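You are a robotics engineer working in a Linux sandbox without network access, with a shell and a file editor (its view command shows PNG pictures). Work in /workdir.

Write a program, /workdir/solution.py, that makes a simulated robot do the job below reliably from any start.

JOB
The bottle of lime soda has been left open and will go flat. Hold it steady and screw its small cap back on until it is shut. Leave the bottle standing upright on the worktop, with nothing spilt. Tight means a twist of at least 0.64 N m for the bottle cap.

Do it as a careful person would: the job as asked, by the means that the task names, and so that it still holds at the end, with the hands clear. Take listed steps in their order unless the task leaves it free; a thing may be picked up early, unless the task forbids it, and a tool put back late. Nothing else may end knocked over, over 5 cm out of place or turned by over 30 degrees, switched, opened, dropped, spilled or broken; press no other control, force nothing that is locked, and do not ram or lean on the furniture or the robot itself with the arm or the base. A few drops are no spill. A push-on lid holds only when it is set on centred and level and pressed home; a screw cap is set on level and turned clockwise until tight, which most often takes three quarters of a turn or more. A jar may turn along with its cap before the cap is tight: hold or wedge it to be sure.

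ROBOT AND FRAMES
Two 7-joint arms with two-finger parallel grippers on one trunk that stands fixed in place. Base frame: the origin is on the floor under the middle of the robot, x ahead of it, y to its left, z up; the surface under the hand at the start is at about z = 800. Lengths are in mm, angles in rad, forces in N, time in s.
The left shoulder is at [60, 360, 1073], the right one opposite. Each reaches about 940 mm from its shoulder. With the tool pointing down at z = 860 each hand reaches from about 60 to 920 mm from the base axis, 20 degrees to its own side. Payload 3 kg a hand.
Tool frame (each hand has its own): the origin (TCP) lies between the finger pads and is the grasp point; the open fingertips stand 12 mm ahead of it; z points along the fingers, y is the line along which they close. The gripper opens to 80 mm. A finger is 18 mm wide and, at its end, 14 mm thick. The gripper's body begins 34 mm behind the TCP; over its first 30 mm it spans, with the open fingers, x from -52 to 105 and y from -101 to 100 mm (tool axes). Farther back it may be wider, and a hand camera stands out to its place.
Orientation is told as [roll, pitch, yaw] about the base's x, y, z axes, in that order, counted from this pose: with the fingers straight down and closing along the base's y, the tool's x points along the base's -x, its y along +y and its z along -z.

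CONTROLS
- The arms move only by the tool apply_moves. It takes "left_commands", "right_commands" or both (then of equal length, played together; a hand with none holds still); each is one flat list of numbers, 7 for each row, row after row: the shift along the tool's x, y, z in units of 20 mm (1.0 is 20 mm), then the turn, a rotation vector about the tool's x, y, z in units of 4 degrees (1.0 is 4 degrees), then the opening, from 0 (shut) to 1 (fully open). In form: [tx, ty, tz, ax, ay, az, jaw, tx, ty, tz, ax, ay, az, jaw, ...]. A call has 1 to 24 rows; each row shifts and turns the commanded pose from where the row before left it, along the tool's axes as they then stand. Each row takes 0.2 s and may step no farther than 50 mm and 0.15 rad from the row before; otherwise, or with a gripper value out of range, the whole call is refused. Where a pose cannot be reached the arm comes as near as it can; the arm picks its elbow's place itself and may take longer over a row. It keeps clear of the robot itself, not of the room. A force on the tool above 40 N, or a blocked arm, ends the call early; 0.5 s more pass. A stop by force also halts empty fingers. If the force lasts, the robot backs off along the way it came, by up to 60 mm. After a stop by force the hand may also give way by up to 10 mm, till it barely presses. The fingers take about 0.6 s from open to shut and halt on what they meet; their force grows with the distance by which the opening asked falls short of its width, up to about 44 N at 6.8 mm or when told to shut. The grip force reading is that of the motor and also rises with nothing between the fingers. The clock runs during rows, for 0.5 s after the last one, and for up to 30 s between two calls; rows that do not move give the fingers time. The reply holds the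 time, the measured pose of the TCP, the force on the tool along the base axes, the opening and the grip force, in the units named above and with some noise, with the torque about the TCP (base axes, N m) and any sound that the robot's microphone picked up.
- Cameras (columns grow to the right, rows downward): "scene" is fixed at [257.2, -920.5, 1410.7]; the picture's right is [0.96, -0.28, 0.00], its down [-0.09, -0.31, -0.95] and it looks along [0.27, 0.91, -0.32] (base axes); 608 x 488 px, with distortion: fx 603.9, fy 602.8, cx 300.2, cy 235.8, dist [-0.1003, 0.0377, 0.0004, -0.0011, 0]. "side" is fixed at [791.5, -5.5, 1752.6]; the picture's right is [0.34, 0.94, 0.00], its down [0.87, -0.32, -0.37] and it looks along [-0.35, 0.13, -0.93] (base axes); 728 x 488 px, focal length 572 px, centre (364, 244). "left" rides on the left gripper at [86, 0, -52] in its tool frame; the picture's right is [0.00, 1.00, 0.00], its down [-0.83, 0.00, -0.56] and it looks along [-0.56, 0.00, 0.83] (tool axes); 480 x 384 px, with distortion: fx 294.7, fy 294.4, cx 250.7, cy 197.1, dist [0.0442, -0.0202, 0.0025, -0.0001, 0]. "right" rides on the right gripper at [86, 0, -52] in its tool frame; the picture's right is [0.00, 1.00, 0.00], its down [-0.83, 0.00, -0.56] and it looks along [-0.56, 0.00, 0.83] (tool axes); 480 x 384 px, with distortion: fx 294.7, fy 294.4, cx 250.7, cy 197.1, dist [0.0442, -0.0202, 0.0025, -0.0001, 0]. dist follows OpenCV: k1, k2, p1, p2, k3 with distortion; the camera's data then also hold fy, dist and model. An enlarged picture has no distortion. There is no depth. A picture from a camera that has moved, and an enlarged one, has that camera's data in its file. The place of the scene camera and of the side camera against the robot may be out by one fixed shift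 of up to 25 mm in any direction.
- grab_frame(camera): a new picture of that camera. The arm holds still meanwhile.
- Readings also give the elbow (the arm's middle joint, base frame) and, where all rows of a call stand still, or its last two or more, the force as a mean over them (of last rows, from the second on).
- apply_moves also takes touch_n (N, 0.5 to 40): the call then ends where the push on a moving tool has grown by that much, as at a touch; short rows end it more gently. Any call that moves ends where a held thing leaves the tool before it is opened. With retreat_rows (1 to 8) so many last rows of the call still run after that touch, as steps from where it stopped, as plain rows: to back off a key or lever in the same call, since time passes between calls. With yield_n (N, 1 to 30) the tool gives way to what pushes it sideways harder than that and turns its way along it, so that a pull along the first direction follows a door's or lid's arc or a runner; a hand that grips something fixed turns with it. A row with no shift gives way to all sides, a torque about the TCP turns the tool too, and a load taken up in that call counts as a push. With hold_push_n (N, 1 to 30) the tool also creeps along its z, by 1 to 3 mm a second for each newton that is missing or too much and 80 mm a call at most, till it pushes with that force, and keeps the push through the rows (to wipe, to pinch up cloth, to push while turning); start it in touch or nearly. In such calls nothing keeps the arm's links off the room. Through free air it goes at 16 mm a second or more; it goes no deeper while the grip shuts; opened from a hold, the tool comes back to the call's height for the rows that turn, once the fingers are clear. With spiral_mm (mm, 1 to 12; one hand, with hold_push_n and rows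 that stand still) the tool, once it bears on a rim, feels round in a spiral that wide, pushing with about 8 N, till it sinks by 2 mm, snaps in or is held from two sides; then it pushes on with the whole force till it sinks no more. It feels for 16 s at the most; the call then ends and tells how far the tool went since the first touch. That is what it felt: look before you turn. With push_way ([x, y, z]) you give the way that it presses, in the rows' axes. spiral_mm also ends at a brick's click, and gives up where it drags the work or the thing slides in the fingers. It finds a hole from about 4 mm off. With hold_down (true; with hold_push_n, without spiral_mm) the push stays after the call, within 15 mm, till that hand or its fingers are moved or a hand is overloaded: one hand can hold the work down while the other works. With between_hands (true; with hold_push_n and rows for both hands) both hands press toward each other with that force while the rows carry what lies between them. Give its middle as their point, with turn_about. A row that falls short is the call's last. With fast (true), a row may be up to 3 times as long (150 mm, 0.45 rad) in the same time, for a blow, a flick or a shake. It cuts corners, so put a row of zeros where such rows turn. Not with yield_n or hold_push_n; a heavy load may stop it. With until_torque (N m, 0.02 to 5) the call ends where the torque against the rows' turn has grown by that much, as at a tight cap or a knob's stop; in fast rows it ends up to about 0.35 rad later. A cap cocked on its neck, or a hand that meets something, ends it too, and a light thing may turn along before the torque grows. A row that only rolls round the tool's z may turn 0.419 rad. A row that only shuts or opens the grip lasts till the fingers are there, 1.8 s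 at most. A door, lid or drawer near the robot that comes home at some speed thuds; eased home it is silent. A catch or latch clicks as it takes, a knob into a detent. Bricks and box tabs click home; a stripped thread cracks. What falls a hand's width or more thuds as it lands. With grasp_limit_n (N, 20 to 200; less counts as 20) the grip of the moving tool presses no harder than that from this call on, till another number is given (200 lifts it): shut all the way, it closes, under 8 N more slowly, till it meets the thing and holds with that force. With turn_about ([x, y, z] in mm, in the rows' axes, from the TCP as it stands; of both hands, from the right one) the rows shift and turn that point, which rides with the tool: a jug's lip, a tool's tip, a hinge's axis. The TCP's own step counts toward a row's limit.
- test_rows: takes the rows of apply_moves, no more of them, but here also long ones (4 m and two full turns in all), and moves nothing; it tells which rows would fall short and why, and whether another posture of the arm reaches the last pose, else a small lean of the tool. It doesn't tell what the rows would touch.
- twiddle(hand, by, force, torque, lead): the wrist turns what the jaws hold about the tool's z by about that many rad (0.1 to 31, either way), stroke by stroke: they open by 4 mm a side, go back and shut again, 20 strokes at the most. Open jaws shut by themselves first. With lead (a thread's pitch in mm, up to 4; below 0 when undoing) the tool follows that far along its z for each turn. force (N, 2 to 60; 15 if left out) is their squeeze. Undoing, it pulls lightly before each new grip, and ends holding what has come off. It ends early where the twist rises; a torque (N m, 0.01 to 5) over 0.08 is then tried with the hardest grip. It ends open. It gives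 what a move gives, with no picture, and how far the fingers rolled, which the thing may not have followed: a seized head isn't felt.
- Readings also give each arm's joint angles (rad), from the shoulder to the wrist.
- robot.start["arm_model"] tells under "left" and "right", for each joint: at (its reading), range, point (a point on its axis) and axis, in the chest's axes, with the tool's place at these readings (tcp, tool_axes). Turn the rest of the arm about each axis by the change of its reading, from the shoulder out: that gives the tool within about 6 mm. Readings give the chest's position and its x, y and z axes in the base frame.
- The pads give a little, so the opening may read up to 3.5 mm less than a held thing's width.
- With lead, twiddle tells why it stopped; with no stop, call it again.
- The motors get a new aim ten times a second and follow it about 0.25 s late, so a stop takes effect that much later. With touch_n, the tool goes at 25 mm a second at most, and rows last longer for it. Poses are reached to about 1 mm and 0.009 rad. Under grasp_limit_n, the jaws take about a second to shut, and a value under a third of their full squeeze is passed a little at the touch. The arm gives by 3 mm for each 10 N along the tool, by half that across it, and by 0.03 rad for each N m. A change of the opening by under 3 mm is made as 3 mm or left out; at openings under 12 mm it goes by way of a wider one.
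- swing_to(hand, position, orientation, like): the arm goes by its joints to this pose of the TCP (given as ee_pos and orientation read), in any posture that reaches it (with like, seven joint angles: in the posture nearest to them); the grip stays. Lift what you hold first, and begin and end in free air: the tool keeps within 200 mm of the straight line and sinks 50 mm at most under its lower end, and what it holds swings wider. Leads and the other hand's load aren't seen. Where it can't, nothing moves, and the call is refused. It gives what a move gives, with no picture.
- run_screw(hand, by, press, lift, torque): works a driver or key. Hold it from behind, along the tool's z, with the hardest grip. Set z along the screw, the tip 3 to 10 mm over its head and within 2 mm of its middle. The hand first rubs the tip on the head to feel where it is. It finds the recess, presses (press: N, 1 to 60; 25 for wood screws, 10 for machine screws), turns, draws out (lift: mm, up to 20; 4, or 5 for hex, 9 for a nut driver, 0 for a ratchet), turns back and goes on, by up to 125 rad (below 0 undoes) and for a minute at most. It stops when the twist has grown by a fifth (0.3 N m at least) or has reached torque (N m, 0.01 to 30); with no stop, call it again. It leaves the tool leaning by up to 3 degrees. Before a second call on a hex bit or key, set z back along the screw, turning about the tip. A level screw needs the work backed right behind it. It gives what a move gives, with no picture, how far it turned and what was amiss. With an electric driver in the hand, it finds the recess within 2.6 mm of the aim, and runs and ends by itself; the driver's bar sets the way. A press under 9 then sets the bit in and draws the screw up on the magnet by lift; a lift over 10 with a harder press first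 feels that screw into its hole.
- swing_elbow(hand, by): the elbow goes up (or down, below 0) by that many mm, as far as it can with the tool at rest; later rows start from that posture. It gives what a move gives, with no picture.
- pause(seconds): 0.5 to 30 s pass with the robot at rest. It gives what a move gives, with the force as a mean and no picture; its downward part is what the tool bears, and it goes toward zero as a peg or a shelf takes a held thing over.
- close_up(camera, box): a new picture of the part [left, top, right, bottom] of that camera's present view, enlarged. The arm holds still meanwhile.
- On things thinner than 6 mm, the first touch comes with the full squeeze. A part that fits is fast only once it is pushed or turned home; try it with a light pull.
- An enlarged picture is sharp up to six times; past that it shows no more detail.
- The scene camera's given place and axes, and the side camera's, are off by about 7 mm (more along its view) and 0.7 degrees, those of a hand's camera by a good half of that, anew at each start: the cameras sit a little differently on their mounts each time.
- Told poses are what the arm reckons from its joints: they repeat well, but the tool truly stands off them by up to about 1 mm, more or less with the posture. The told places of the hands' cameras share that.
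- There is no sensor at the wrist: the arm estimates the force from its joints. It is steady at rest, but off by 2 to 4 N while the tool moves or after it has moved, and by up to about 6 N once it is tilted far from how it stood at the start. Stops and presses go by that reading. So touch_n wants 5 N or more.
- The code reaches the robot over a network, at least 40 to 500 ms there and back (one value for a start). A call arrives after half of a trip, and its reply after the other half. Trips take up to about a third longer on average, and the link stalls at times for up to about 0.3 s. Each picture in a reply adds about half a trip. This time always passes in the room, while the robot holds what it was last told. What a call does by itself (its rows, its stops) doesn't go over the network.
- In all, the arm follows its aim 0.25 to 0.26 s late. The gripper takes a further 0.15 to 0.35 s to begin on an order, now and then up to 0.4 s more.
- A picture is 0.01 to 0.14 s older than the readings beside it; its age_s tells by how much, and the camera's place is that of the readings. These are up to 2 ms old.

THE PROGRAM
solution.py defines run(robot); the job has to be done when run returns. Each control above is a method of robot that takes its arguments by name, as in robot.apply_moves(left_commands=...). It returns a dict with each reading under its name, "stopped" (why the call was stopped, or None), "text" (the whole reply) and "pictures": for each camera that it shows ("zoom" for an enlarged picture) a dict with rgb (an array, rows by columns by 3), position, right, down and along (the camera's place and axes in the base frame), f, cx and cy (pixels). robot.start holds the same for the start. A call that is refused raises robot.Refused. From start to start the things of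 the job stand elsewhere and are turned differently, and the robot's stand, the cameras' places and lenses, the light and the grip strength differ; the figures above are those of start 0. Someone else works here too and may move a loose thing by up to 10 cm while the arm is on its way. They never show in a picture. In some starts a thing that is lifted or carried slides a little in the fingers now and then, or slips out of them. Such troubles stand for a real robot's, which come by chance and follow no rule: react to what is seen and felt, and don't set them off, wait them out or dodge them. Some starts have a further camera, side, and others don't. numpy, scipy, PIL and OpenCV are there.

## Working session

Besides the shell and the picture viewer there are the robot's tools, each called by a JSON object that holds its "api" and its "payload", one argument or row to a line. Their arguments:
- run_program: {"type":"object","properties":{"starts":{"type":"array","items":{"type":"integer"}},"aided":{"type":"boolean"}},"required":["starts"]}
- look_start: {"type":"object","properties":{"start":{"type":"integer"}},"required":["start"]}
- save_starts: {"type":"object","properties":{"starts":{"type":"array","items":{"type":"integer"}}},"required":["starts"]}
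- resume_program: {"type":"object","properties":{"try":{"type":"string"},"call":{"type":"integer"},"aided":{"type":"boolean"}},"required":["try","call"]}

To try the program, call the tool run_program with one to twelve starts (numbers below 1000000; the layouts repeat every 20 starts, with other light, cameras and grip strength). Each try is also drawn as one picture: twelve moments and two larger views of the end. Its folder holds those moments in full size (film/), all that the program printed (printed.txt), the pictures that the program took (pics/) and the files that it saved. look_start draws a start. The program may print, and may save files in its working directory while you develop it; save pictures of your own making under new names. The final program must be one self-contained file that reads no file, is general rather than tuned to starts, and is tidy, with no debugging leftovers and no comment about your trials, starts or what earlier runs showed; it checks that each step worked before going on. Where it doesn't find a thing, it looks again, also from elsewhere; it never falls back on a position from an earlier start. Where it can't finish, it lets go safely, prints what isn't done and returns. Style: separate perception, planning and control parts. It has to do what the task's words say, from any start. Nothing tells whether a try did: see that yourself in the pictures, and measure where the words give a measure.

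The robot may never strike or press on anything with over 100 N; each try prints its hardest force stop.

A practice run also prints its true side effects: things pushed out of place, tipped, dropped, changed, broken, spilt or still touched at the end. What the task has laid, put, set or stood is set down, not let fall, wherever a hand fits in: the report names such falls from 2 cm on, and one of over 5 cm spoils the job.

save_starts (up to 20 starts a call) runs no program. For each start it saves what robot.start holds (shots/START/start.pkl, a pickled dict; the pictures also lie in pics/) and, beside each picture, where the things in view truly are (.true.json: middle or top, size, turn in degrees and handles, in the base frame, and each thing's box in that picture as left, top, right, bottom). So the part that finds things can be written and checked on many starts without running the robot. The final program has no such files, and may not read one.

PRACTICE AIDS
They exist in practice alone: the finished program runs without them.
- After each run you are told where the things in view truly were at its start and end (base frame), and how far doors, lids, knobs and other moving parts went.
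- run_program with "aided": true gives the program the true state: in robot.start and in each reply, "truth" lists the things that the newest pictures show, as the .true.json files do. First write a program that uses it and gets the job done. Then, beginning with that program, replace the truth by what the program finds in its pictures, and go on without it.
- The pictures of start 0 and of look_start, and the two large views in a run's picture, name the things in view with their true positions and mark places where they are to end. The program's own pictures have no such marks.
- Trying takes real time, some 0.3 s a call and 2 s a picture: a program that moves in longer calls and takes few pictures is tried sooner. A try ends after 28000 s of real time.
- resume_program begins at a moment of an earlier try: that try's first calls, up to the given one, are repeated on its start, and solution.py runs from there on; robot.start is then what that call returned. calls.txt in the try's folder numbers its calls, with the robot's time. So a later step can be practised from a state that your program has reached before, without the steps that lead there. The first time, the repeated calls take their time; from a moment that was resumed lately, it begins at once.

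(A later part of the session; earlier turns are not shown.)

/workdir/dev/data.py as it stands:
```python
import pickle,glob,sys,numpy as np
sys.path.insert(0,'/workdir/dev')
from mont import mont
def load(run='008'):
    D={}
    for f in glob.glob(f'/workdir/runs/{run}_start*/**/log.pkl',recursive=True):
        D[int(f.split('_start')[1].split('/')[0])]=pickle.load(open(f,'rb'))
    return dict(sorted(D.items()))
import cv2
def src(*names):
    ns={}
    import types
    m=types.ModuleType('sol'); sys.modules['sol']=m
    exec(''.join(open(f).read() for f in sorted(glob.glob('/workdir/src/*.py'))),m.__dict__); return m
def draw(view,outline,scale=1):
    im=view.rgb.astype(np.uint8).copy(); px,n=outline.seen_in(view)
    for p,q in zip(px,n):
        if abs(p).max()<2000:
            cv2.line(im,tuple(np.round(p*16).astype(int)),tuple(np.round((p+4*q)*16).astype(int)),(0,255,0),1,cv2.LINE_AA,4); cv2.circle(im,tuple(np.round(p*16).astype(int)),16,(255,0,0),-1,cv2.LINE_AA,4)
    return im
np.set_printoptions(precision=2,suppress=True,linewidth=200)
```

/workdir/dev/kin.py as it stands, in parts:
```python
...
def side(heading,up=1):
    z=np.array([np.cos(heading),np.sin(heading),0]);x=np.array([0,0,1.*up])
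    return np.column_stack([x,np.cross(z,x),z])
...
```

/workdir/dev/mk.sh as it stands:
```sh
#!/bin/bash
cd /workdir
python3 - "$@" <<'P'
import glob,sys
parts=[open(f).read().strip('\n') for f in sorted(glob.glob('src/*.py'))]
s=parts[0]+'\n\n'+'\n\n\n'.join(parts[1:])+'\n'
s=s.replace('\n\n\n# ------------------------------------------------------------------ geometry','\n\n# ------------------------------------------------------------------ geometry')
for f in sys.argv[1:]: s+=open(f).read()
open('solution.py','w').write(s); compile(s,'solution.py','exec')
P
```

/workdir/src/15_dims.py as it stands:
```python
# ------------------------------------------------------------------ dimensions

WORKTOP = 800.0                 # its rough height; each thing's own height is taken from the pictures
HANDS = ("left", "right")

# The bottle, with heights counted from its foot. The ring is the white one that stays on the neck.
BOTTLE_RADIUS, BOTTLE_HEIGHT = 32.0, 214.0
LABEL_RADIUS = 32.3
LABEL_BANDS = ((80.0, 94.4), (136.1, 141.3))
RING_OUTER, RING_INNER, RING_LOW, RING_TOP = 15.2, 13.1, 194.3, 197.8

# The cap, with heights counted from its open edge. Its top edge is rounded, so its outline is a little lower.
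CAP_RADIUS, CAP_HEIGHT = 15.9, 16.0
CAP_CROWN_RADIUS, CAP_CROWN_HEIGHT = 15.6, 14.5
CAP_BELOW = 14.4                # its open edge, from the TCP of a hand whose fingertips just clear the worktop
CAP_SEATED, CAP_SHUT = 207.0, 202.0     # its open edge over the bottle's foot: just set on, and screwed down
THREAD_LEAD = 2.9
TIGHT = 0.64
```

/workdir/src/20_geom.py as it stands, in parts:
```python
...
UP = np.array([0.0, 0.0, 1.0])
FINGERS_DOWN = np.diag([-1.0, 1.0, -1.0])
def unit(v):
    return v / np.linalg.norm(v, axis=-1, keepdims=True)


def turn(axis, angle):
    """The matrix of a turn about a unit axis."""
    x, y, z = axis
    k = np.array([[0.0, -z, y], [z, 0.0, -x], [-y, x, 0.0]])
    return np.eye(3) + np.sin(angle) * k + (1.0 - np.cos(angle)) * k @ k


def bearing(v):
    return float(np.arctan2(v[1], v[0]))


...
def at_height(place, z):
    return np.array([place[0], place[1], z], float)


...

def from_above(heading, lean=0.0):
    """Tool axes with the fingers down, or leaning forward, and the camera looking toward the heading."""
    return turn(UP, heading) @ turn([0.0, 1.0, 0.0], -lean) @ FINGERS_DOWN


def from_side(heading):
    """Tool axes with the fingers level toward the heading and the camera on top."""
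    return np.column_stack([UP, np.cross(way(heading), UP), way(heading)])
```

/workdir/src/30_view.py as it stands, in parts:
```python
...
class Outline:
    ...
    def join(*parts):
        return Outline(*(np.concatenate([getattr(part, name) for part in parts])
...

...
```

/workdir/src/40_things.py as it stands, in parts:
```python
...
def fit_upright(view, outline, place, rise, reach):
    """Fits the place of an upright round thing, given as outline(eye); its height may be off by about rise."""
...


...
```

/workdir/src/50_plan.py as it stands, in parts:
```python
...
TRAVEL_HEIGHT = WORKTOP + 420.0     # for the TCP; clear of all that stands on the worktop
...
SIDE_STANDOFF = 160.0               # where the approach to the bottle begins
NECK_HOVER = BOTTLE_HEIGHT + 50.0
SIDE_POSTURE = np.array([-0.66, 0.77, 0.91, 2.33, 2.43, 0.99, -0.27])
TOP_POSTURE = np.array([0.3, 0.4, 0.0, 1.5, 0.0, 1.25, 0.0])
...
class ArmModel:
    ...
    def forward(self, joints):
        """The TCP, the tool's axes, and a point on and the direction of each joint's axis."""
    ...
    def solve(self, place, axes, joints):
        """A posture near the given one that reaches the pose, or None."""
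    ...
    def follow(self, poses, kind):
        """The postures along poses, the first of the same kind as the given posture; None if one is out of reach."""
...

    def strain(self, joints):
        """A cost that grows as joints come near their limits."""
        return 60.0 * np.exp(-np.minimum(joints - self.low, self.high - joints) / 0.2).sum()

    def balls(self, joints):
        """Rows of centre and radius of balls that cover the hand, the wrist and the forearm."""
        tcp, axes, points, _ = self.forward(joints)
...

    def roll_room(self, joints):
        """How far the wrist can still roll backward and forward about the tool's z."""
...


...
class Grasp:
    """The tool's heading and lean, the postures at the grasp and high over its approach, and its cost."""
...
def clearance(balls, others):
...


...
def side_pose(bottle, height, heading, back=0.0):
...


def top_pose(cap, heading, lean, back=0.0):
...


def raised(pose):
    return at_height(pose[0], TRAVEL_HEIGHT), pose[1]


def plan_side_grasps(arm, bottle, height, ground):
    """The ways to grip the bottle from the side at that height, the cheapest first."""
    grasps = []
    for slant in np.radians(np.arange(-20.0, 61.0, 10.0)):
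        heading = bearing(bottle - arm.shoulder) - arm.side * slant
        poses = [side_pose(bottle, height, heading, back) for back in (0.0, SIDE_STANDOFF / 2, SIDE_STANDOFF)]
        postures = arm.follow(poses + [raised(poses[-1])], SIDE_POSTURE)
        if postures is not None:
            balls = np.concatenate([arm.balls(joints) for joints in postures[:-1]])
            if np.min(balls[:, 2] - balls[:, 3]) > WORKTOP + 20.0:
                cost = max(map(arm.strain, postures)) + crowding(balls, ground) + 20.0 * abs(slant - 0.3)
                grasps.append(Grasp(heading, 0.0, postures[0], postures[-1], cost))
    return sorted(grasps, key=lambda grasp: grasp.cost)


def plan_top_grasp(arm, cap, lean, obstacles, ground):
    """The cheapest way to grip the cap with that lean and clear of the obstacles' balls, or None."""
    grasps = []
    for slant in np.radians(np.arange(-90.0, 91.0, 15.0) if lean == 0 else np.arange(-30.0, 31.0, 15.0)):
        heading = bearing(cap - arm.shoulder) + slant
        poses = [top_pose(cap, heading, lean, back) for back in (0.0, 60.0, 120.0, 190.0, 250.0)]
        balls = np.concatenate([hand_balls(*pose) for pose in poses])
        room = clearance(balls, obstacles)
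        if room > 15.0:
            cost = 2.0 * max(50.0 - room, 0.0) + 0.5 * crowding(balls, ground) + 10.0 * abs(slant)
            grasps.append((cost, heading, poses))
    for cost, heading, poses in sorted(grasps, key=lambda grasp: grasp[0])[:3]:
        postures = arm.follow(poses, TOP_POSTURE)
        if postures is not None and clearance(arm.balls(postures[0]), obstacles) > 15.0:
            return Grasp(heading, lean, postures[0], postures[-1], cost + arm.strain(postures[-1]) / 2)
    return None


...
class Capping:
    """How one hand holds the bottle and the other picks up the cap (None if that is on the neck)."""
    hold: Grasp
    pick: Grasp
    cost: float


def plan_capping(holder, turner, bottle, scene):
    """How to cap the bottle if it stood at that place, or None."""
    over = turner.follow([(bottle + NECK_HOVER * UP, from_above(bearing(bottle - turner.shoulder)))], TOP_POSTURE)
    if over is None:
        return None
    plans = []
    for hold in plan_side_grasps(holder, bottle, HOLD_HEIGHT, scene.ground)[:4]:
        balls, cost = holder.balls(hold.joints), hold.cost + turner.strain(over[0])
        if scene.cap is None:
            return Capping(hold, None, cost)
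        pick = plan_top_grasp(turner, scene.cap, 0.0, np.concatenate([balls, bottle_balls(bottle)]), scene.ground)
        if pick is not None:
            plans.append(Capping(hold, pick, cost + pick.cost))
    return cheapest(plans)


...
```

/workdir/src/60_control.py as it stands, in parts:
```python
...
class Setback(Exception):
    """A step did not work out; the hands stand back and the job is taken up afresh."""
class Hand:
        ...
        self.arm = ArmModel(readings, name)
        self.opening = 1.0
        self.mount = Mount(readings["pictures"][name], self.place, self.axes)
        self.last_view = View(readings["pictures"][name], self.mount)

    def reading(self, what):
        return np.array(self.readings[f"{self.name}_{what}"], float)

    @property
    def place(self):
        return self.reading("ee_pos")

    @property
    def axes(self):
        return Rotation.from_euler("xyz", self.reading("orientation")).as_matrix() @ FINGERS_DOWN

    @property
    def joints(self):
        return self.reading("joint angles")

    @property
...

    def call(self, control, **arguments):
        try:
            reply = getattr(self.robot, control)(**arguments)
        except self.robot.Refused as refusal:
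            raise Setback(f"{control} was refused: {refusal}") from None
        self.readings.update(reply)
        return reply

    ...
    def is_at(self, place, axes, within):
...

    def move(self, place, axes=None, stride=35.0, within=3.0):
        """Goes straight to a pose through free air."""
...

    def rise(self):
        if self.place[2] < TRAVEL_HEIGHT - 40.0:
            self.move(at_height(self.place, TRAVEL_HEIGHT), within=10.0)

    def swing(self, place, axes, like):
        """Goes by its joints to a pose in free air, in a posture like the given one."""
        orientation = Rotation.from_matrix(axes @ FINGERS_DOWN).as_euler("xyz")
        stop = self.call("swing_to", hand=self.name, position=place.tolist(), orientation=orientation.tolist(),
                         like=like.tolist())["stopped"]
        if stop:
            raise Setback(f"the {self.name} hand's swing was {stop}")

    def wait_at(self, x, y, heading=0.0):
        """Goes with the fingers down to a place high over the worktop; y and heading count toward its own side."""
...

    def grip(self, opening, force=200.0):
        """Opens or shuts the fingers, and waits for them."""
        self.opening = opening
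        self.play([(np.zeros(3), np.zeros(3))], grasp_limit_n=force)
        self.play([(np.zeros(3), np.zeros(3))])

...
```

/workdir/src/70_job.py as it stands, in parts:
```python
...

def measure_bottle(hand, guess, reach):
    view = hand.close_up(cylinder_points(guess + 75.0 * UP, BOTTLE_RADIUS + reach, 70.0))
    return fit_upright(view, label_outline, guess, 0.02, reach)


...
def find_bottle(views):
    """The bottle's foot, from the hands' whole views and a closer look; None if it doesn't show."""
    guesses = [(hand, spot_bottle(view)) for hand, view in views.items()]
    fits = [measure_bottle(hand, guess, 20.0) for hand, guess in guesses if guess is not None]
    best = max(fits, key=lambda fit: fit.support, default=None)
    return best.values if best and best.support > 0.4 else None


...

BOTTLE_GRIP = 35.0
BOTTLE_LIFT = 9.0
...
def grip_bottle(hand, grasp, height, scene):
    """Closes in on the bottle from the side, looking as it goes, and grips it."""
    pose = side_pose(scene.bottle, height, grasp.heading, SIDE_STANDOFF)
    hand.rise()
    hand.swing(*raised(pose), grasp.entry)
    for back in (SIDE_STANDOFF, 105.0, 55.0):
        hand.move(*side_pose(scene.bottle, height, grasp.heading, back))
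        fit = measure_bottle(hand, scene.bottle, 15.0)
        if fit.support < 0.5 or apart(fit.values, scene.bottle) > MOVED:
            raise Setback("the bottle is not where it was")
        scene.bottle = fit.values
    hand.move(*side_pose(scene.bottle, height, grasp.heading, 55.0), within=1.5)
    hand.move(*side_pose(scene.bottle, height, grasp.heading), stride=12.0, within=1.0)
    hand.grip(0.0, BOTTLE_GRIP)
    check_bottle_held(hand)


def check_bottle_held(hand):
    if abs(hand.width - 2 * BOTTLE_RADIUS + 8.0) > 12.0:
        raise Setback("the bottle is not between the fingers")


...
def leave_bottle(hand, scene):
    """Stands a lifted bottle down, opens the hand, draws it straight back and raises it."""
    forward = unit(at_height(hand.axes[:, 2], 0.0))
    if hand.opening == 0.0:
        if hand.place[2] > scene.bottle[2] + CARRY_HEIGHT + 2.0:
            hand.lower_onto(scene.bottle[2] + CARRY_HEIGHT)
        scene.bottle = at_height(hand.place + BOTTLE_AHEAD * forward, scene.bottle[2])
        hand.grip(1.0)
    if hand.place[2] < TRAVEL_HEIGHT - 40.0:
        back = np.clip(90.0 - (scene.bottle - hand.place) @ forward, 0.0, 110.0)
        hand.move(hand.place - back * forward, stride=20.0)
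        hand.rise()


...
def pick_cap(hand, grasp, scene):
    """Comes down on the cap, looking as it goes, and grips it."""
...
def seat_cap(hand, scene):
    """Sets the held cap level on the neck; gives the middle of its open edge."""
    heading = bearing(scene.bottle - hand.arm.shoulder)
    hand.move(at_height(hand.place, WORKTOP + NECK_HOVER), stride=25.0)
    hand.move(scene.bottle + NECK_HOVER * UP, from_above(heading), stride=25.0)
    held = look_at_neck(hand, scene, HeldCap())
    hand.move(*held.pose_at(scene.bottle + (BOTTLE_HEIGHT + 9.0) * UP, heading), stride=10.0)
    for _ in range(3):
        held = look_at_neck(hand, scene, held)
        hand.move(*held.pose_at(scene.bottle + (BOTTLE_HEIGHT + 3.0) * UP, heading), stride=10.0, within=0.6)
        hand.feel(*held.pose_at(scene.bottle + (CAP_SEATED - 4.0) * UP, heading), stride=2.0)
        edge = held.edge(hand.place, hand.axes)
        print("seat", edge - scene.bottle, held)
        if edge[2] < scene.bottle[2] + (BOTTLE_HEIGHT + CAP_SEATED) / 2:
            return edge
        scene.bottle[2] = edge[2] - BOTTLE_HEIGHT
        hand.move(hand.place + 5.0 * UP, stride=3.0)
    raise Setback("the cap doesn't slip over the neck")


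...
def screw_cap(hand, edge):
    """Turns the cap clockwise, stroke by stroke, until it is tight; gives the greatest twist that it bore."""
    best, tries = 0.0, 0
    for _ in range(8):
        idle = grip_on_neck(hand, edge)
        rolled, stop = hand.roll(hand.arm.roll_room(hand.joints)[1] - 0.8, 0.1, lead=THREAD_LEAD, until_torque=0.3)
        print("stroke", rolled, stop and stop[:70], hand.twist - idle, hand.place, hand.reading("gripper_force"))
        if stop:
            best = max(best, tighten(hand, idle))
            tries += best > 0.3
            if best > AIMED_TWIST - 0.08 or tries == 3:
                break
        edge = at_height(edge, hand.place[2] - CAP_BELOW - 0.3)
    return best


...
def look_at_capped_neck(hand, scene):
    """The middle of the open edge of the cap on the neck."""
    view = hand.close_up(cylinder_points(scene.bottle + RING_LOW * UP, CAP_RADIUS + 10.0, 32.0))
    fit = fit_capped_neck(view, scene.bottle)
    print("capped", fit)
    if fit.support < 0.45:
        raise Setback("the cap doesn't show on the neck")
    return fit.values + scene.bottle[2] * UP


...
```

```bash
cd /workdir; python3 - <<'E'
import re
def sub(f,a,b):
    s=open(f).read(); assert a in s,(f,a); open(f,'w').write(s.replace(a,b))
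sub('src/15_dims.py','((80.0, 94.4), (136.1, 141.3))','((81.2, 95.4), (137.1, 142.3))')
sub('src/60_control.py','''    def rise(self):
        if self.place[2] < TRAVEL_HEIGHT - 40.0:
            self.move(at_height(self.place, TRAVEL_HEIGHT), within=10.0)
''','''    def rise(self):
        """Goes up to the travel height; above the bottle it draws in, if the arm is too short to go straight up."""
        if self.is_high:
            return
        inward = unit(at_height(self.arm.shoulder - self.place, 0.0))
        for back in (0.0, 40.0, 80.0, 120.0, 160.0):
            aim = at_height(self.place, TRAVEL_HEIGHT) + back * inward
            if self.arm.solve(aim, self.axes, self.joints) is not None:
                break
        if back > 0.0 and self.place[2] < WORKTOP + NECK_HOVER:
            self.move(at_height(self.place, WORKTOP + NECK_HOVER), within=10.0)
        self.move(aim, within=10.0)
''')
sub('src/60_control.py','''    def call(self, control''','''    @property
    def is_high(self):
        return self.place[2] > TRAVEL_HEIGHT - 40.0

    def call(self, control''')
sub('src/60_control.py','''        orientation = Rotation.from_matrix(axes @ FINGERS_DOWN).as_euler("xyz")
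        stop = self.call("swing_to", hand=self.name, position=place.tolist(), orientation=orientation.tolist(),
''','''        stop = self.call("swing_to", hand=self.name, position=place.tolist(), orientation=orientation_of(axes),
''')
sub('src/20_geom.py','''def from_above(''','''def axes_of(orientation):
    """The tool's axes for a roll, pitch and yaw."""
    return Rotation.from_euler("xyz", orientation).as_matrix() @ FINGERS_DOWN


def orientation_of(axes):
    """The roll, pitch and yaw of the tool's axes; with the fingers level, where they are ambiguous, the roll is 0."""
    spin = axes @ FINGERS_DOWN
    upright = np.hypot(spin[2, 1], spin[2, 2])
    roll = np.arctan2(spin[2, 1], spin[2, 2]) if upright > 1e-6 else 0.0
    yaw = bearing(spin @ turn([1.0, 0.0, 0.0], -roll)[:, 1]) - np.pi / 2
    return [float(roll), float(np.arctan2(-spin[2, 0], upright)), float(yaw)]


def from_above(''')
sub('src/60_control.py','''Rotation.from_euler("xyz", self.reading("orientation")).as_matrix() @ FINGERS_DOWN''','''axes_of(self.reading("orientation"))''')
f='src/70_job.py'
sub(f,'''    return fit_upright(view, label_outline, guess, 0.02, reach)
''','''    return fit_upright(view, label_outline, guess, 3.0, reach)
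''')
sub(f,'''    return best.values if best and best.support > 0.4 else None
''','''    return at_height(best.values, WORKTOP) if best and best.support > 0.4 else None
''')
sub(f,'''        scene.bottle = fit.values
    hand.move(*side_pose(scene.bottle, height, grasp.heading, 55.0)''','''        scene.bottle = on_worktop(fit.values)
    hand.move(*side_pose(scene.bottle, height, grasp.heading, 55.0)''')
sub(f,'''def measure_bottle(''','''def on_worktop(place):
    """A measured foot, put on the worktop unless it is farther from it than measuring errs."""
    return at_height(place, WORKTOP) if abs(place[2] - WORKTOP) < 3.0 else place


def measure_bottle(''')
sub(f,'''    hand.grip(0.0, BOTTLE_GRIP)
''','''    for force in BOTTLE_GRIP:
        hand.grip(0.0, force)
''')
sub(f,'BOTTLE_GRIP = 35.0','BOTTLE_GRIP = (30.0, 40.0)     # raised in two steps, since a harder squeeze or a snap would crush the bottle')
sub(f,'2 * BOTTLE_RADIUS + 8.0) > 12.0','2 * BOTTLE_RADIUS + 6.0) > 8.0')
s=open(f).read()
s=s.replace('hand.place[2] < TRAVEL_HEIGHT - 40.0','not hand.is_high')
s=re.sub(r'(?m)^(\s+print\((?!f"Setback).*)$',r'\1  # dbg',s)
open(f,'w').write(s)
sub('dev/mk.sh',"for f in sys.argv[1:]","if len(sys.argv)<2: s=''.join(l for l in s.splitlines(True) if not l.rstrip().endswith('# dbg'))\nfor f in sys.argv[1:]")
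E
cat > dev/x2.py <<'E'

def things(r):
    t = r.get('truth') or []
    return {x['name']: x for x in (t['things'] if isinstance(t, dict) else t)}
def yaws(hand):
    t = things(hand.call('grab_frame', camera='scene'))
    return [int(t[n]['yaw']) if n in t else None for n in ('bottle of lime soda', 'bottle cap')]
def tighten(hand, idle):
    twists = [0.0]; out = []
    for n in range(20):
        if hand.arm.roll_room(hand.joints)[1] < 0.1: break
        hand.roll(0.03, 0.03, **({'hold_push_n': 15.0} if n == 14 else {}))
        twists.append(hand.twist - idle)
        out.append(f"{twists[-1]:.2f}" + (str(yaws(hand)).replace(' ', '') if n % 2 else ''))
        if min(twists[-2:]) > 1.15 or (len(twists) > 8 and max(twists) < 0.25): break
    print('tw', ' '.join(out), 'hold', hand.readings['left_gripper_force'], 'Fz', hand.reading('contact_force')[2])
    return 1.0 if max(twists) > 0.5 else 0.0
E
dev/mk.sh dev/x2.py dev/tail.py; python3 - <<'E'
import sys; sys.path.insert(0,'dev')
from data import *
S=src()
for a in (S.from_side(-1.2),S.from_side(2.0),S.from_above(0.4),S.from_above(-2,0.5),S.from_side(1)@S.turn([0,1,0],0.001)):
    print(S.orientation_of(a),abs(S.axes_of(S.orientation_of(a))-a).max())
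E
```

```text
[0.0, 1.5707963267948966, -4.341592653589793] 2.220446049250313e-16
[0.0, 1.5707963267948966, -1.1415926535897931] 1.6653345369377348e-16
[0.0, -0.0, 0.40000000000000013] 5.551115123125783e-17
[0.0, -0.5, -2.0] 2.220446049250313e-16
[3.141592653589793, 1.5697963267948967, 1.0] 2.432949675057472e-16
```

{"api": "run_program", "payload": {
  "starts": [0,1,2,4,8,15],
  "aided": true
}}

```text
start 0: the program ran to its end; ended at 150 s after 138 calls; force stops 0; side effects: none; picture: runs/017_start0/film.png
truly, at the start (base frame, mm): bottle of lime soda middle [578.0, 144.0, 907.0], turned -95.0 degrees
truly, at the end (base frame, mm): bottle of lime soda middle [578.0, 144.0, 907.0], turned -95.0 degrees
truly, parts that move: kitchen scale tare button slides from 0 (shut) to 2 (open) mm: -0 at the start, -0 to -0 on the way, -0 at the end
plan [577.47 146.38] [729.95 -77.87 800.  ] 46 None
Setback: swing_to was refused: it found no way there; nothing moved.
plan [579.46 143.09] [730.07 -77.75 800.  ] 22 None
Setback: swing_to was refused: it found no way there; nothing moved.
plan [575.34 141.27] [729.83 -77.96 800.  ] 21 None
Setback: swing_to was refused: it found no way there; nothing moved.

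start 1: the program ran to its end; ended at 190 s after 148 calls; force stops 0; side effects: soda bottle was pushed out of place; soda bottle is still touched; picture: runs/017_start1/film.png
truly, at the start (base frame, mm): bottle of lime soda middle [695.0, 121.0, 907.0], turned 148.0 degrees; bottle cap middle [680.0, -80.0, 808.0], turned 0.0 degrees
truly, at the end (base frame, mm): bottle of lime soda middle [559.0, 227.0, 1238.0], turned 161.0 degrees; bottle cap middle [560.0, 227.0, 1340.0], turned 115.0 degrees
truly, parts that move: kettle switch turns from 0 (shut) to 14 (open) degrees: 0 at the start, 0 to 0 on the way, 0 at the end; top drawer slides from 0 (shut) to 360 (open) mm: 0 at the start, 0 to 0 on the way, 0 at the end; kitchen scale tare button slides from 0 (shut) to 2 (open) mm: -0 at the start, -0 to -0 on the way, -0 at the end; electric kettle lid turns from 0 (shut) to 82 (open) degrees: -0 at the start, -0 to -0 on the way, -0 at the end; middle drawer slides from 0 (shut) to 360 (open) mm: 0 at the start, 0 to 0 on the way, 0 at the end
plan [693.38 121.95] [680.02 -79.97 800.  ] None (126, -1, array([590., 140.]))
seat [ -0.46   0.24 207.5 ] HeldCap(x=np.float64(0.3419817150437486), y=np.float64(-0.10284953499713052), z=np.float64(14.399719206055106), tilt=np.float64(-0.0001470461561150802))
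stroke 4.199 None -0.14768281926032606 [ 592.4  142.9 1019.8] 45.3
stroke 4.1979999999999995 None -0.09009945027292504 [ 591.9  141.6 1018.6] 46.2
stroke 0.5779999999999998 stopped in row 8 (right hand): the torque grew by the amount asked; th -0.19709312656823536 [ 592.2  141.2 1018.6] 46.0
tw 0.12 0.38[162,129] 0.38 0.42[162,126] 0.57 0.68[161,123] 0.74 0.80[161,120] 0.45 0.55[157,116] 0.54 0.36[160,114] 0.62 0.78[159,112] 0.80 0.87[159,112] 0.78 0.79[159,112] 0.82 0.70[159,112] hold 46.3 Fz 9.2
capped Fit(values=array([587.16, 145.91, 201.59]), support=0.723404255319149)
twist 1.0

start 2: the program ran to its end; ended at 186 s after 156 calls; force stops 0; side effects: soda bottle is still touched; picture: runs/017_start2/film.png
truly, at the start (base frame, mm): bottle of lime soda middle [670.0, 70.0, 907.0], turned 48.0 degrees; bottle cap middle [680.0, -130.0, 808.0], turned 0.0 degrees; glass mug middle [816.0, 166.0, 847.0], turned 118.0 degrees; kitchen scale tare button middle [844.0, 385.0, 819.0], slid to -0.0 (shut 0.0, open 2.0)
truly, at the end (base frame, mm): bottle of lime soda middle [668.0, 70.0, 907.0], turned 49.0 degrees; bottle cap middle [668.0, 70.0, 1010.0], turned 113.0 degrees; glass mug middle [816.0, 166.0, 847.0], turned 118.0 degrees; coaster middle [830.0, -130.0, 803.0], turned 10.0 degrees; kitchen scale tare button middle [844.0, 385.0, 819.0], slid to -0.0 (shut 0.0, open 2.0); kettle switch middle [998.0, -114.0, 838.0], turned to 0.0 degrees (shut 0.0, open 14.0); teaspoon middle [1050.0, 230.0, 807.0], turned 84.0 degrees
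truly, parts that move: kitchen scale tare button slides from 0 (shut) to 2 (open) mm: -0 at the start, -0 to -0 on the way, -0 at the end; kettle switch turns from 0 (shut) to 14 (open) degrees: 0 at the start, 0 to 0 on the way, 0 at the end; top drawer slides from 0 (shut) to 360 (open) mm: 0 at the start, 0 to 0 on the way, 0 at the end; electric kettle lid turns from 0 (shut) to 82 (open) degrees: -0 at the start, -0 to -0 on the way, -0 at the end; middle drawer slides from 0 (shut) to 360 (open) mm: 0 at the start, 0 to 0 on the way, 0 at the end
plan [668.15  70.41] [ 679.5  -131.14  800.  ] 108 (140, -1, array([630.,  40.]))
seat [ -0.27  -0.3  206.7 ] HeldCap(x=np.float64(-0.15083724639010174), y=np.float64(-0.09234708840202871), z=np.float64(14.400924913033574), tilt=np.float64(-0.00011311465261483076))
stroke 4.2219999999999995 None -0.12113067035566251 [ 668.6   70.4 1018.6] 46.1
stroke 4.225 None -0.06415343078313904 [ 669.    70.4 1016.6] 45.3
stroke 0.5129999999999999 stopped in row 7 (right hand): the torque grew by the amount asked; th -0.32189815751552375 [ 669.3   70.5 1015.7] 46.0
tw 0.04 0.36[48,123] 0.45 0.53[48,120] 0.60 0.67[48,118] 0.71 0.78[48,115] 0.85 0.94[47,112] 0.88 0.92[47,111] 0.83 0.71[47,111] 0.70 0.81[47,111] 0.83 0.66[47,111] 0.65 0.70[47,111] hold 33.6 Fz 6.2
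capped Fit(values=array([660.34,  70.96, 206.53]), support=0.3829787234042553)
Setback: the cap doesn't show on the neck.
plan [665.88  70.46] None 23 None
Traceback (most recent call last):
  File "solution.py", line 1311, in run
    _run(Spy(robot))
    ~~~~^^^^^^^^^^^^
  File "solution.py", line 1259, in run
    job.attempt()
    ~~~~~~~~~~~^^
  File "solution.py", line 1231, in attempt
    pick_cap(turner, plan.pick, scene)
    ~~~~~~~~^^^^^^^^^^^^^^^^^^^^^^^^^^
  File "solution.py", line 1078, in pick_cap
    hand.swing(*raised(top_pose(scene.cap, grasp.heading, grasp.lean, 250.0)), grasp.entry)
                                           ^^^^^^^^^^^^^
AttributeError: 'NoneType' object has no attribute 'heading'

start 4: the program ran to its end; ended at 103 s after 101 calls; force stops 0; side effects: none; picture: runs/017_start4/film.png
truly, at the start (base frame, mm): bottle of lime soda middle [628.0, 44.0, 907.0], turned 44.0 degrees
truly, at the end (base frame, mm): bottle of lime soda middle [630.0, 45.0, 907.0], turned 44.0 degrees
truly, parts that move: kitchen scale tare button slides from 0 (shut) to 2 (open) mm: -0 at the start, -0 to -0 on the way, -0 at the end; top drawer slides from 0 (shut) to 360 (open) mm: 0 at the start, 0 to 0 on the way, 0 at the end; kettle switch turns from 0 (shut) to 14 (open) degrees: 0 at the start, 0 to 0 on the way, 0 at the end
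plan [625.54  44.65] [729.96 -81.1  800.  ] 21 None
Setback: swing_to was refused: it found no way there; nothing moved.
plan [626.71  44.87] [729.65 -81.38 800.  ] 21 None
Setback: swing_to was refused: it found no way there; nothing moved.
plan [626.72  45.  ] [729.75 -81.16 800.  ] 21 None
Setback: swing_to was refused: it found no way there; nothing moved.

start 8: the program ran to its end; ended at 165 s after 139 calls; force stops 0; side effects: none; picture: runs/017_start8/film.png
truly, at the start (base frame, mm): bottle of lime soda middle [601.0, 177.0, 907.0], turned 29.0 degrees; bottle cap middle [730.0, -80.0, 808.0], turned 0.0 degrees
truly, at the end (base frame, mm): bottle of lime soda middle [595.0, 175.0, 907.0], turned 31.0 degrees
truly, parts that move: kitchen scale tare button slides from 0 (shut) to 2 (open) mm: -0 at the start, -0 to -0 on the way, -0 at the end
plan [598.68 178.99] [728.14 -77.58 800.  ] 39 None
Setback: swing_to was refused: it found no way there; nothing moved.
plan [597.05 178.39] [728.39 -77.72 800.  ] 37 None
Setback: swing_to was refused: it found no way there; nothing moved.
plan [594.36 177.83] [727.92 -77.71 800.  ] 35 None
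Setback: swing_to was refused: it found no way there; nothing moved.

start 15: the program ran to its end; ended at 159 s after 137 calls; force stops 1, the hardest at 75 N; side effects: soda bottle was pushed out of place; soda bottle is still touched; picture: runs/017_start15/film.png
truly, at the start (base frame, mm): bottle of lime soda middle [550.0, 110.0, 907.0], turned -171.0 degrees; bottle cap middle [680.0, -80.0, 808.0], turned 0.0 degrees; coaster middle [830.0, -80.0, 803.0], turned 10.0 degrees
truly, at the end (base frame, mm): bottle of lime soda middle [528.0, 198.0, 1238.0], turned -175.0 degrees; bottle cap middle [529.0, 198.0, 1341.0], turned 115.0 degrees
truly, parts that move: kitchen scale tare button slides from 0 (shut) to 2 (open) mm: -0 at the start, -0 to -0 on the way, -0 at the end; kettle switch turns from 0 (shut) to 14 (open) degrees: 0 at the start, 0 to 0 on the way, 0 at the end; top drawer slides from 0 (shut) to 360 (open) mm: 0 at the start, 0 to 0 on the way, 0 at the end; middle drawer slides from 0 (shut) to 360 (open) mm: 0 at the start, 0 to 0 on the way, 0 at the end
plan [549.64 105.34] [680.31 -81.07 800.  ] 53 None
seat [  0.11   0.14 207.3 ] HeldCap(x=np.float64(-1.1603249237356574), y=np.float64(-0.05139509397043002), z=np.float64(14.395594703329628), tilt=np.float64(-0.00041633341068004077))
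stroke 4.236000000000001 None 0.07771968620904371 [ 550.9  110.6 1020.3] 61.8
stroke 4.238 None 0.0561829344523543 [ 551.3  110.3 1018.9] 61.8
stroke 0.5569999999999999 stopped in row 8 (right hand): the torque grew by the amount asked; th -0.3467471130194043 [ 550.7  110.4 1019. ] 61.6
tw -0.11 0.18[-174,126] 0.42 0.40[-176,123] 0.26 0.23[-179,120] -0.25 0.07[-175,115] 0.40 0.85[-177,114] 0.94 1.04[-177,113] 0.99 0.92[-177,112] 0.80 0.75[-177,112] 0.64 0.66[-177,113] 0.53 0.58[-176,113] hold 38.2 Fz 9.7
capped Fit(values=array([548.5 , 112.22, 201.65]), support=0.7340425531914894)
twist 1.0
```

```bash
cd /workdir; python3 dev/calls.py 017_start1 46 51 | cut -c1-250; python3 dev/calls.py 017_start1 134 150 | cut -c1-280; python3 - <<'E'
import pickle
for s in (1,15,2):
    L=pickle.load(open(f'/workdir/runs/017_start{s}/log.pkl','rb')); n=0; last=None; out=[]
    for e in L['log']:
        if e['kind']=='call':
            n+=1; r=e['reply']
            if 'left_grip_width' in r:
                v=(r['left_grip_width'],r['left_gripper_force'])
                if last is None or abs(v[0]-last[0])>0.3 or abs(v[1]-last[1])>2: out.append(f"{n}:{v[0]}/{v[1]}"); last=v
    print(s,' '.join(out))
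E
```

```text
46 close_up part_view<close_up<measure_bottle [('bottle o', [590.0, 140.0, 907.0], 163.0, 0), ('bottle c', [680.0, -80.0, 808.0], 0.0, 0)]
      fit fit_upright measure_bottle [590.81 140.48 799.07] 0.74
47 53.6 l move<grip_bottle<<module> 5 {} [589.9, 142.8, 888.1] [-2.238, 1.569, -0.363] F [-1.7, 0.7, 0.1] T [0.26, -0.44, 0.39] w 79.9 0.1   
48 55.2 l grip<grip_bottle<<module> 1 {'grasp_limit_n': 30.0} [590.3, 142.8, 888.5] [-3.025, 1.571, -1.152] F [-1.4, 0.5, 0.1] T [0.3, -0.46, 0.2] w 57.2 23.8   
49 56.0 l grip<grip_bottle<<module> 1 {} [590.3, 142.8, 888.5] [-3.052, 1.571, -1.18] F [-1.9, 0.2, 0.0] T [0.15, -0.51, 0.23] w 56.5 25.4   
50 57.3 l grip<grip_bottle<<module> 1 {'grasp_limit_n': 40.0} [590.2, 142.8, 888.5] [3.142, 1.571, -1.269] F [-1.8, 0.7, 0.0] T [0.24, -0.51, 0.2] w 55.4 32.0   
51 58.1 l grip<grip_bottle<<module> 1 {} [590.2, 142.8, 888.5] [-3.138, 1.571, -1.265] F [-2.2, 0.5, 0.0] T [0.22, -0.46, 0.18] w 55.4 31.6   
134 166.3 r roll<tighten<screw_cap 1 {} [590.8, 143.2, 1018.8] [0.002, 0.003, 2.957] F [-2.1, 2.5, 9.2] T [-0.14, -0.17, 0.63] w 30.2 45.8   
135 grab_frame yaws<tighten<screw_cap [('bottle o', [589.0, 144.0, 907.0], 159.0, 1), ('bottle c', [589.0, 143.0, 1010.0], 112.0, 1)]
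136 168.4 r grip<lift_off<<module> 1 {'grasp_limit_n': 200.0} [590.6, 144.1, 1018.5] [0.003, 0.007, 2.969] F [0.2, -0.6, -0.6] T [0.08, -0.2, 0.05] w 48.2 0.1   
137 169.2 r grip<lift_off<<module> 1 {} [590.5, 144.1, 1018.6] [0.003, 0.007, 2.969] F [0.0, -0.5, -0.7] T [0.06, -0.2, 0.07] w 48.2 0.1   
138 171.0 r feel<lift_off<<module> 6 {'touch_n': 8.0} [592.2, 141.5, 1037.7] [0.004, 0.007, 2.934] F [0.3, -1.9, -0.6] T [0.17, -0.28, 0.0] w 48.2 0.0   
139 171.8 r move<lift_off<<module> 1 {} [592.1, 141.3, 1064.2] [0.004, 0.005, 2.934] F [0.9, -0.6, -0.5] T [0.0, -0.1, -0.05] w 48.2 0.0   
140 close_up part_view<close_up<look_at_capped_neck [('bottle o', [589.0, 145.0, 907.0], 161.0, 0), ('bottle c', [589.0, 145.0, 1010.0], 114.0, 0)]
      fit fit_capped_neck look_at_capped_neck [587.16 145.91 201.59] 0.72
      fit fit_capped_neck look_at_capped_neck [587.16 145.91 201.6 ] 0.72
141 173.8 r grip<stand_back<<module> 1 {'grasp_limit_n': 200.0} [592.2, 141.3, 1064.2] [0.003, 0.007, 2.934] F [0.8, -0.4, 0.2] T [-0.01, -0.09, -0.04] w 79.9 0.1   
142 174.6 r grip<stand_back<<module> 1 {} [592.2, 141.3, 1064.2] [0.003, 0.007, 2.934] F [0.7, -0.5, 0.1] T [0.0, -0.11, -0.05] w 79.9 0.0   
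143 176.2 r move<rise<wait_at 5 {} [564.4, 113.7, 1220.1] [0.004, 0.004, 2.934] F [0.4, -2.0, -0.5] T [0.17, -0.12, -0.17] w 79.9 0.0   
144 179.5 r swing<wait_at<stand_back 0 {} [419.1, -440.5, 1219.7] [0.0, -0.002, -0.005] F [0.2, -1.4, -0.7] T [0.15, -0.31, -0.02] w 79.9 0.1   
145 185.0 l grip<leave_bottle<stand_back 1 {'grasp_limit_n': 200.0} [590.9, 143.9, 888.2] [-1.662, 1.56, 0.206] F [-0.2, 1.8, 2.0] T [0.53, -0.75, 0.5] w 75.2 0.1   
146 185.8 l grip<leave_bottle<stand_back 1 {} [591.0, 143.9, 888.2] [-1.663, 1.56, 0.202] F [-0.2, 1.6, 2.1] T [0.52, -0.76, 0.5] w 75.6 0.1   
147 187.4 l move<leave_bottle<stand_back 5 {} [564.9, 225.5, 888.1] [-2.07, 1.562, -0.206] F [0.6, -1.9, 0.5] T [0.16, -0.47, 0.04] w 76.7 0.1   
148 190.0 l move<rise<leave_bottle 10 {} [568.0, 226.8, 1218.8] [-1.264, 1.571, 0.606] F [-1.8, -2.1, -6.1] T [0.14, -0.63, 0.38] w 76.7 0.1   
1 1:79.9/0.0 48:57.2/23.8 49:56.5/25.4 50:55.4/32.0 118:54.7/35.2 122:57.6/45.9 124:58.3/41.5 125:58.7/42.0 130:59.4/44.8 133:59.8/45.6 136:60.1/46.3 138:60.5/46.0 144:61.2/46.3 145:75.2/0.1 146:75.6/0.1 147:76.7/0.1
15 1:80.0/0.1 38:58.2/27.7 40:57.5/33.7 101:56.8/33.5 104:63.2/36.2 113:63.7/38.3 119:63.9/40.9 120:64.2/41.7 122:64.4/37.2 125:64.4/39.7 130:64.9/40.6 133:65.1/37.0 134:77.3/0.1
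2 1:80.0/0.1 30:56.7/26.4 32:56.1/33.4 126:80.0/0.0
```

View /workdir/runs/017_start1/film.png

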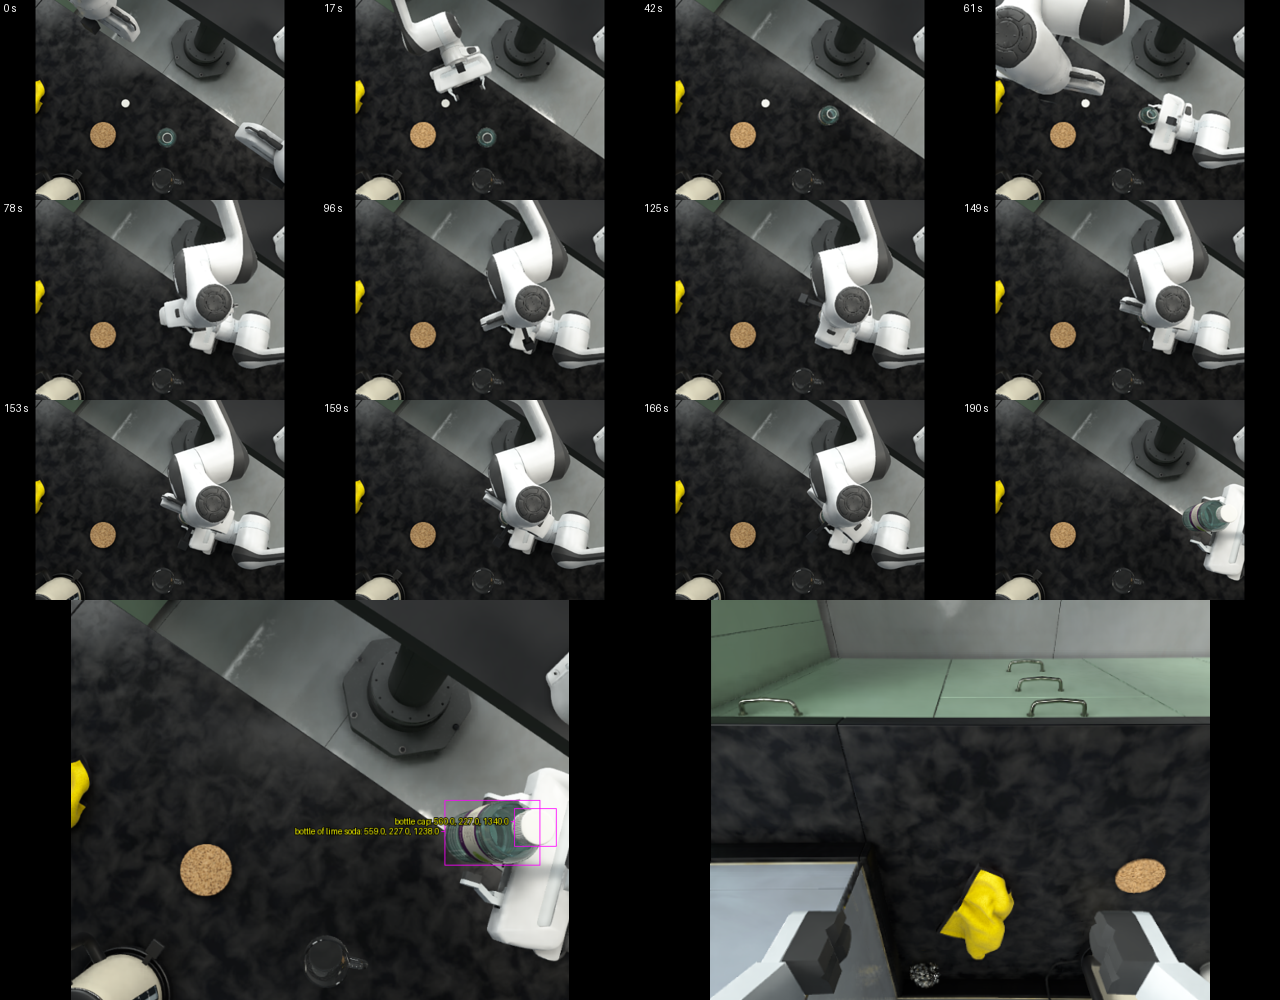

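```bash
cd /workdir; python3 dev/show.py '017_start*' look_at_capped_neck 0 6 3 && echo ok
```

```text
1/140 look_at_capped_neck 0.72 [587.2 145.9 201.6]
1/140 look_at_capped_neck 0.72 [587.2 145.9 201.6]
15/129 look_at_capped_neck 0.73 [548.5 112.2 201.6]
15/129 look_at_capped_neck 0.73 [548.5 112.2 201.6]
2/121 look_at_capped_neck 0.34 [668.2  70.2 206.5]
2/121 look_at_capped_neck 0.38 [660.3  71.  206.5]
ok
```

View /workdir/dev/v.png

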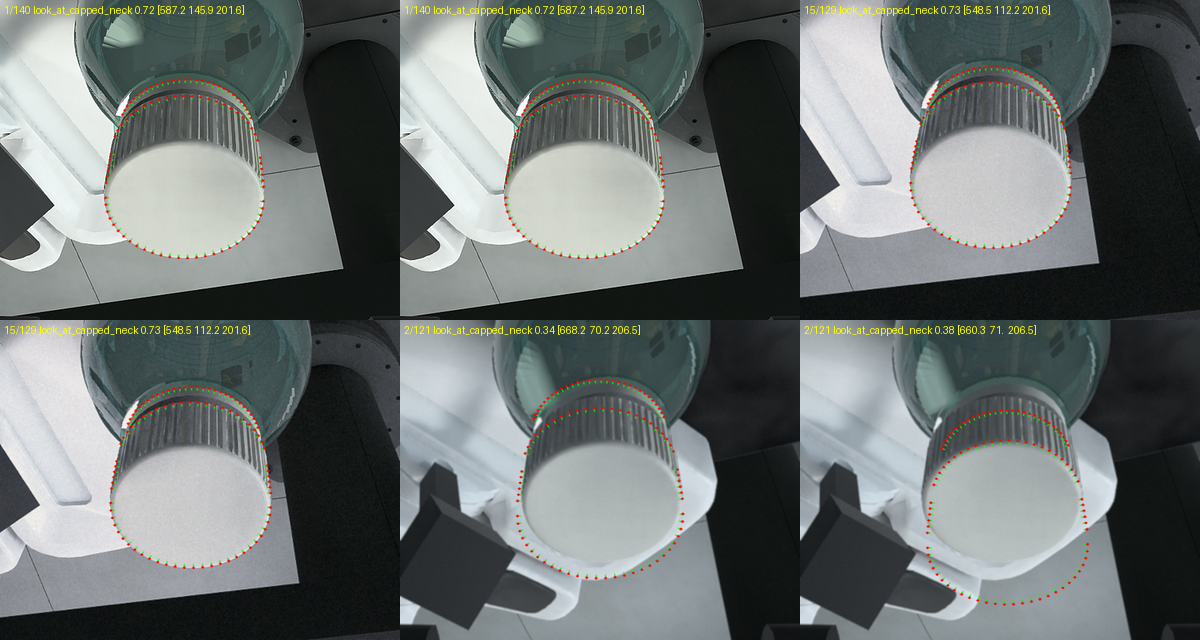

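```bash
cd /workdir; python3 - <<'E'
import re
def sub(f,a,b):
    s=open(f).read(); assert a in s,(f,a); open(f,'w').write(s.replace(a,b))
sub('src/20_geom.py','''    yaw = bearing(spin @ turn([1.0, 0.0, 0.0], -roll)[:, 1]) - np.pi / 2
''','''    yaw = bearing(np.cross(spin @ turn([1.0, 0.0, 0.0], -roll)[:, 1], UP))
''')
f='src/50_plan.py'
sub(f,'''    def strain(self''','''    def raised(self, joints):
        """The posture at the travel height over that one's pose, drawn in if the arm is too short; or None."""
        place, axes = self.forward(joints)[:2]
        inward = unit(at_height(self.shoulder - place, 0.0))
        for back in (0.0, 40.0, 80.0, 120.0, 160.0):
            posture = self.solve(at_height(place, TRAVEL_HEIGHT) + back * inward, axes, joints)
            if posture is not None and posture[3] > self.low[3] + 0.2:
                return posture
        return None

    def strain(self''')
sub(f,'''def raised(pose):
    return at_height(pose[0], TRAVEL_HEIGHT), pose[1]


''','')
sub(f,'arm.follow(poses + [raised(poses[-1])], SIDE_POSTURE)','arm.follow(poses + [(at_height(poses[-1][0], TRAVEL_HEIGHT), poses[-1][1])], SIDE_POSTURE)')
sub(f,'''        if postures is not None and clearance(arm.balls(postures[0]), obstacles) > 15.0:
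            return Grasp(heading, lean, postures[0], postures[-1], cost + arm.strain(postures[-1]) / 2)
''','''        entry = None if postures is None else arm.raised(postures[-1])
        if entry is not None and clearance(arm.balls(postures[0]), obstacles) > 15.0:
            return Grasp(heading, lean, postures[0], entry, cost + arm.strain(postures[-1]) / 2)
''')
sub(f,'''    """How one hand holds the bottle and the other picks up the cap (None if that is on the neck)."""''','''    """How one hand holds the bottle and the other gets at the cap, on the worktop or on the neck."""''')
sub(f,'''    over = turner.follow([(bottle + NECK_HOVER * UP, from_above(bearing(bottle - turner.shoulder)))], TOP_POSTURE)
    if over is None:
        return None
''','''    heading = bearing(bottle - turner.shoulder)
    over = turner.follow([(bottle + NECK_HOVER * UP, from_above(heading))], TOP_POSTURE)
    entry = None if over is None else turner.raised(over[0])
    if entry is None:
        return None
''')
sub(f,'return Capping(hold, None, cost)','return Capping(hold, Grasp(heading, 0.0, over[0], entry, 0.0), cost)')
f='src/60_control.py'
s=open(f).read()
a=s.index('    def rise(self)'); b=s.index('    def grip(self')
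s=s[:a]+'''    def rise(self):
        """Goes up to the travel height; it draws in, if it has to, only once it is above the bottle."""
        if not self.is_high:
            self.move(at_height(self.place, max(self.place[2], WORKTOP + NECK_HOVER)), within=10.0)
            posture = self.arm.raised(self.joints)
            aim = self.place if posture is None else self.arm.forward(posture)[0]
            self.move(at_height(aim, TRAVEL_HEIGHT), within=15.0)

    def swing(self, posture):
        """Rises, and goes by its joints to a posture in free air."""
        self.rise()
        place, axes = self.arm.forward(posture)[:2]
        stop = self.call("swing_to", hand=self.name, position=place.tolist(), orientation=orientation_of(axes),
                         like=posture.tolist())["stopped"]
        if stop:
            raise Setback(f"the {self.name} hand's swing was {stop}")

    def wait_at(self, x, y, heading=0.0):
        """Goes with the fingers down to a place high over the worktop; y and heading count toward its own side."""
        pose = np.array([x, self.arm.side * y, TRAVEL_HEIGHT]), from_above(self.arm.side * heading)
        if not self.is_at(*pose, 10.0):
            self.swing(self.arm.follow([pose], TOP_POSTURE)[0])

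'''+s[b:]
open(f,'w').write(s)
f='src/70_job.py'
sub(f,'''    pose = side_pose(scene.bottle, height, grasp.heading, SIDE_STANDOFF)
    hand.rise()
    hand.swing(*raised(pose), grasp.entry)
''','''    hand.swing(grasp.entry)
''')
sub(f,'''    hand.rise()
    hand.swing(*raised(top_pose(scene.cap, grasp.heading, grasp.lean, 250.0)), grasp.entry)
''','''    hand.swing(grasp.entry)
    hand.move(*top_pose(scene.cap, grasp.heading, grasp.lean, 250.0), within=10.0)
''')
sub(f,'''    """The middle of the open edge of the cap on the neck."""
''','''    """Goes over the neck, and gives the middle of the open edge of the cap on it."""
    hand.roll(np.mean([-1, 1] * np.array(hand.arm.roll_room(hand.joints))), 0.4)
    hand.move(scene.bottle + NECK_HOVER * UP, from_above(bearing(scene.bottle - hand.arm.shoulder)))
''')
sub(f,'BOTTLE_GRIP = (30.0, 40.0)','BOTTLE_GRIP = (24.0,)')
sub(f,'''        pick_cap(turner, plan.pick, scene)
        edge = seat_cap(turner, scene)
        self.cap_loose = False
        turner.roll(1.2, 0.1, edge, hold_push_n=5.0)
        twist = screw_cap(turner, at_height(scene.bottle, edge[2] - 0.6))
''','''        if self.cap_loose:
            pick_cap(turner, plan.pick, scene)
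            edge = seat_cap(turner, scene)
            self.cap_loose = False
            turner.roll(1.2, 0.1, edge, hold_push_n=5.0)
            edge = at_height(scene.bottle, edge[2] - 0.6)
        else:
            turner.swing(plan.pick.entry)
            edge = look_at_capped_neck(turner, scene)
        twist = screw_cap(turner, edge)
''')
sub(f,'''print("seat", edge - scene.bottle, held)''','''print("seat", edge - scene.bottle, np.array(list(vars(held).values())))''')
sub(f,'''print("stroke", rolled, stop and stop[:70], hand.twist - idle, hand.place, hand.reading("gripper_force"))''','''print("stroke %.2f" % rolled, bool(stop), "%.2f" % (hand.twist - idle), hand.place, hand.reading("gripper_force"))''')
sub('dev/x2.py',"hand.readings['left_gripper_force'],","hand.readings['left_gripper_force'], widths,")
sub('dev/x2.py',"twists = [0.0]; out = []","twists = [0.0]; out = []; widths = []")
sub('dev/x2.py',"        twists.append(","        widths += [hand.readings['left_grip_width']] if hand.readings['left_grip_width'] not in widths[-1:] else []\n        twists.append(")
sub('dev/x2.py',"range(20)","range(16)")
sub('dev/x2.py',", **({'hold_push_n': 15.0} if n == 14 else {})","")
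E
dev/mk.sh dev/x2.py dev/tail.py; python3 dev/t7.py 2>&1 | tail -25
```

```text
Traceback (most recent call last):
  File "/workdir/dev/t7.py", line 14, in <module>
    v=S.View(d['pictures']['right']); T['bottle cap']=min((c for c in S.spot_caps(v)),key=lambda c:S.apart(c,[705,-80])); T['bottle cap'][:2]=np.round((T['bottle cap'][:2]-30)/50)*50+[30,30]; T['bottle cap'][1]=np.round((T['bottle cap'][1]+30)/50)*50-30
TypeError: View.__init__() missing 1 required positional argument: 'mount'
```

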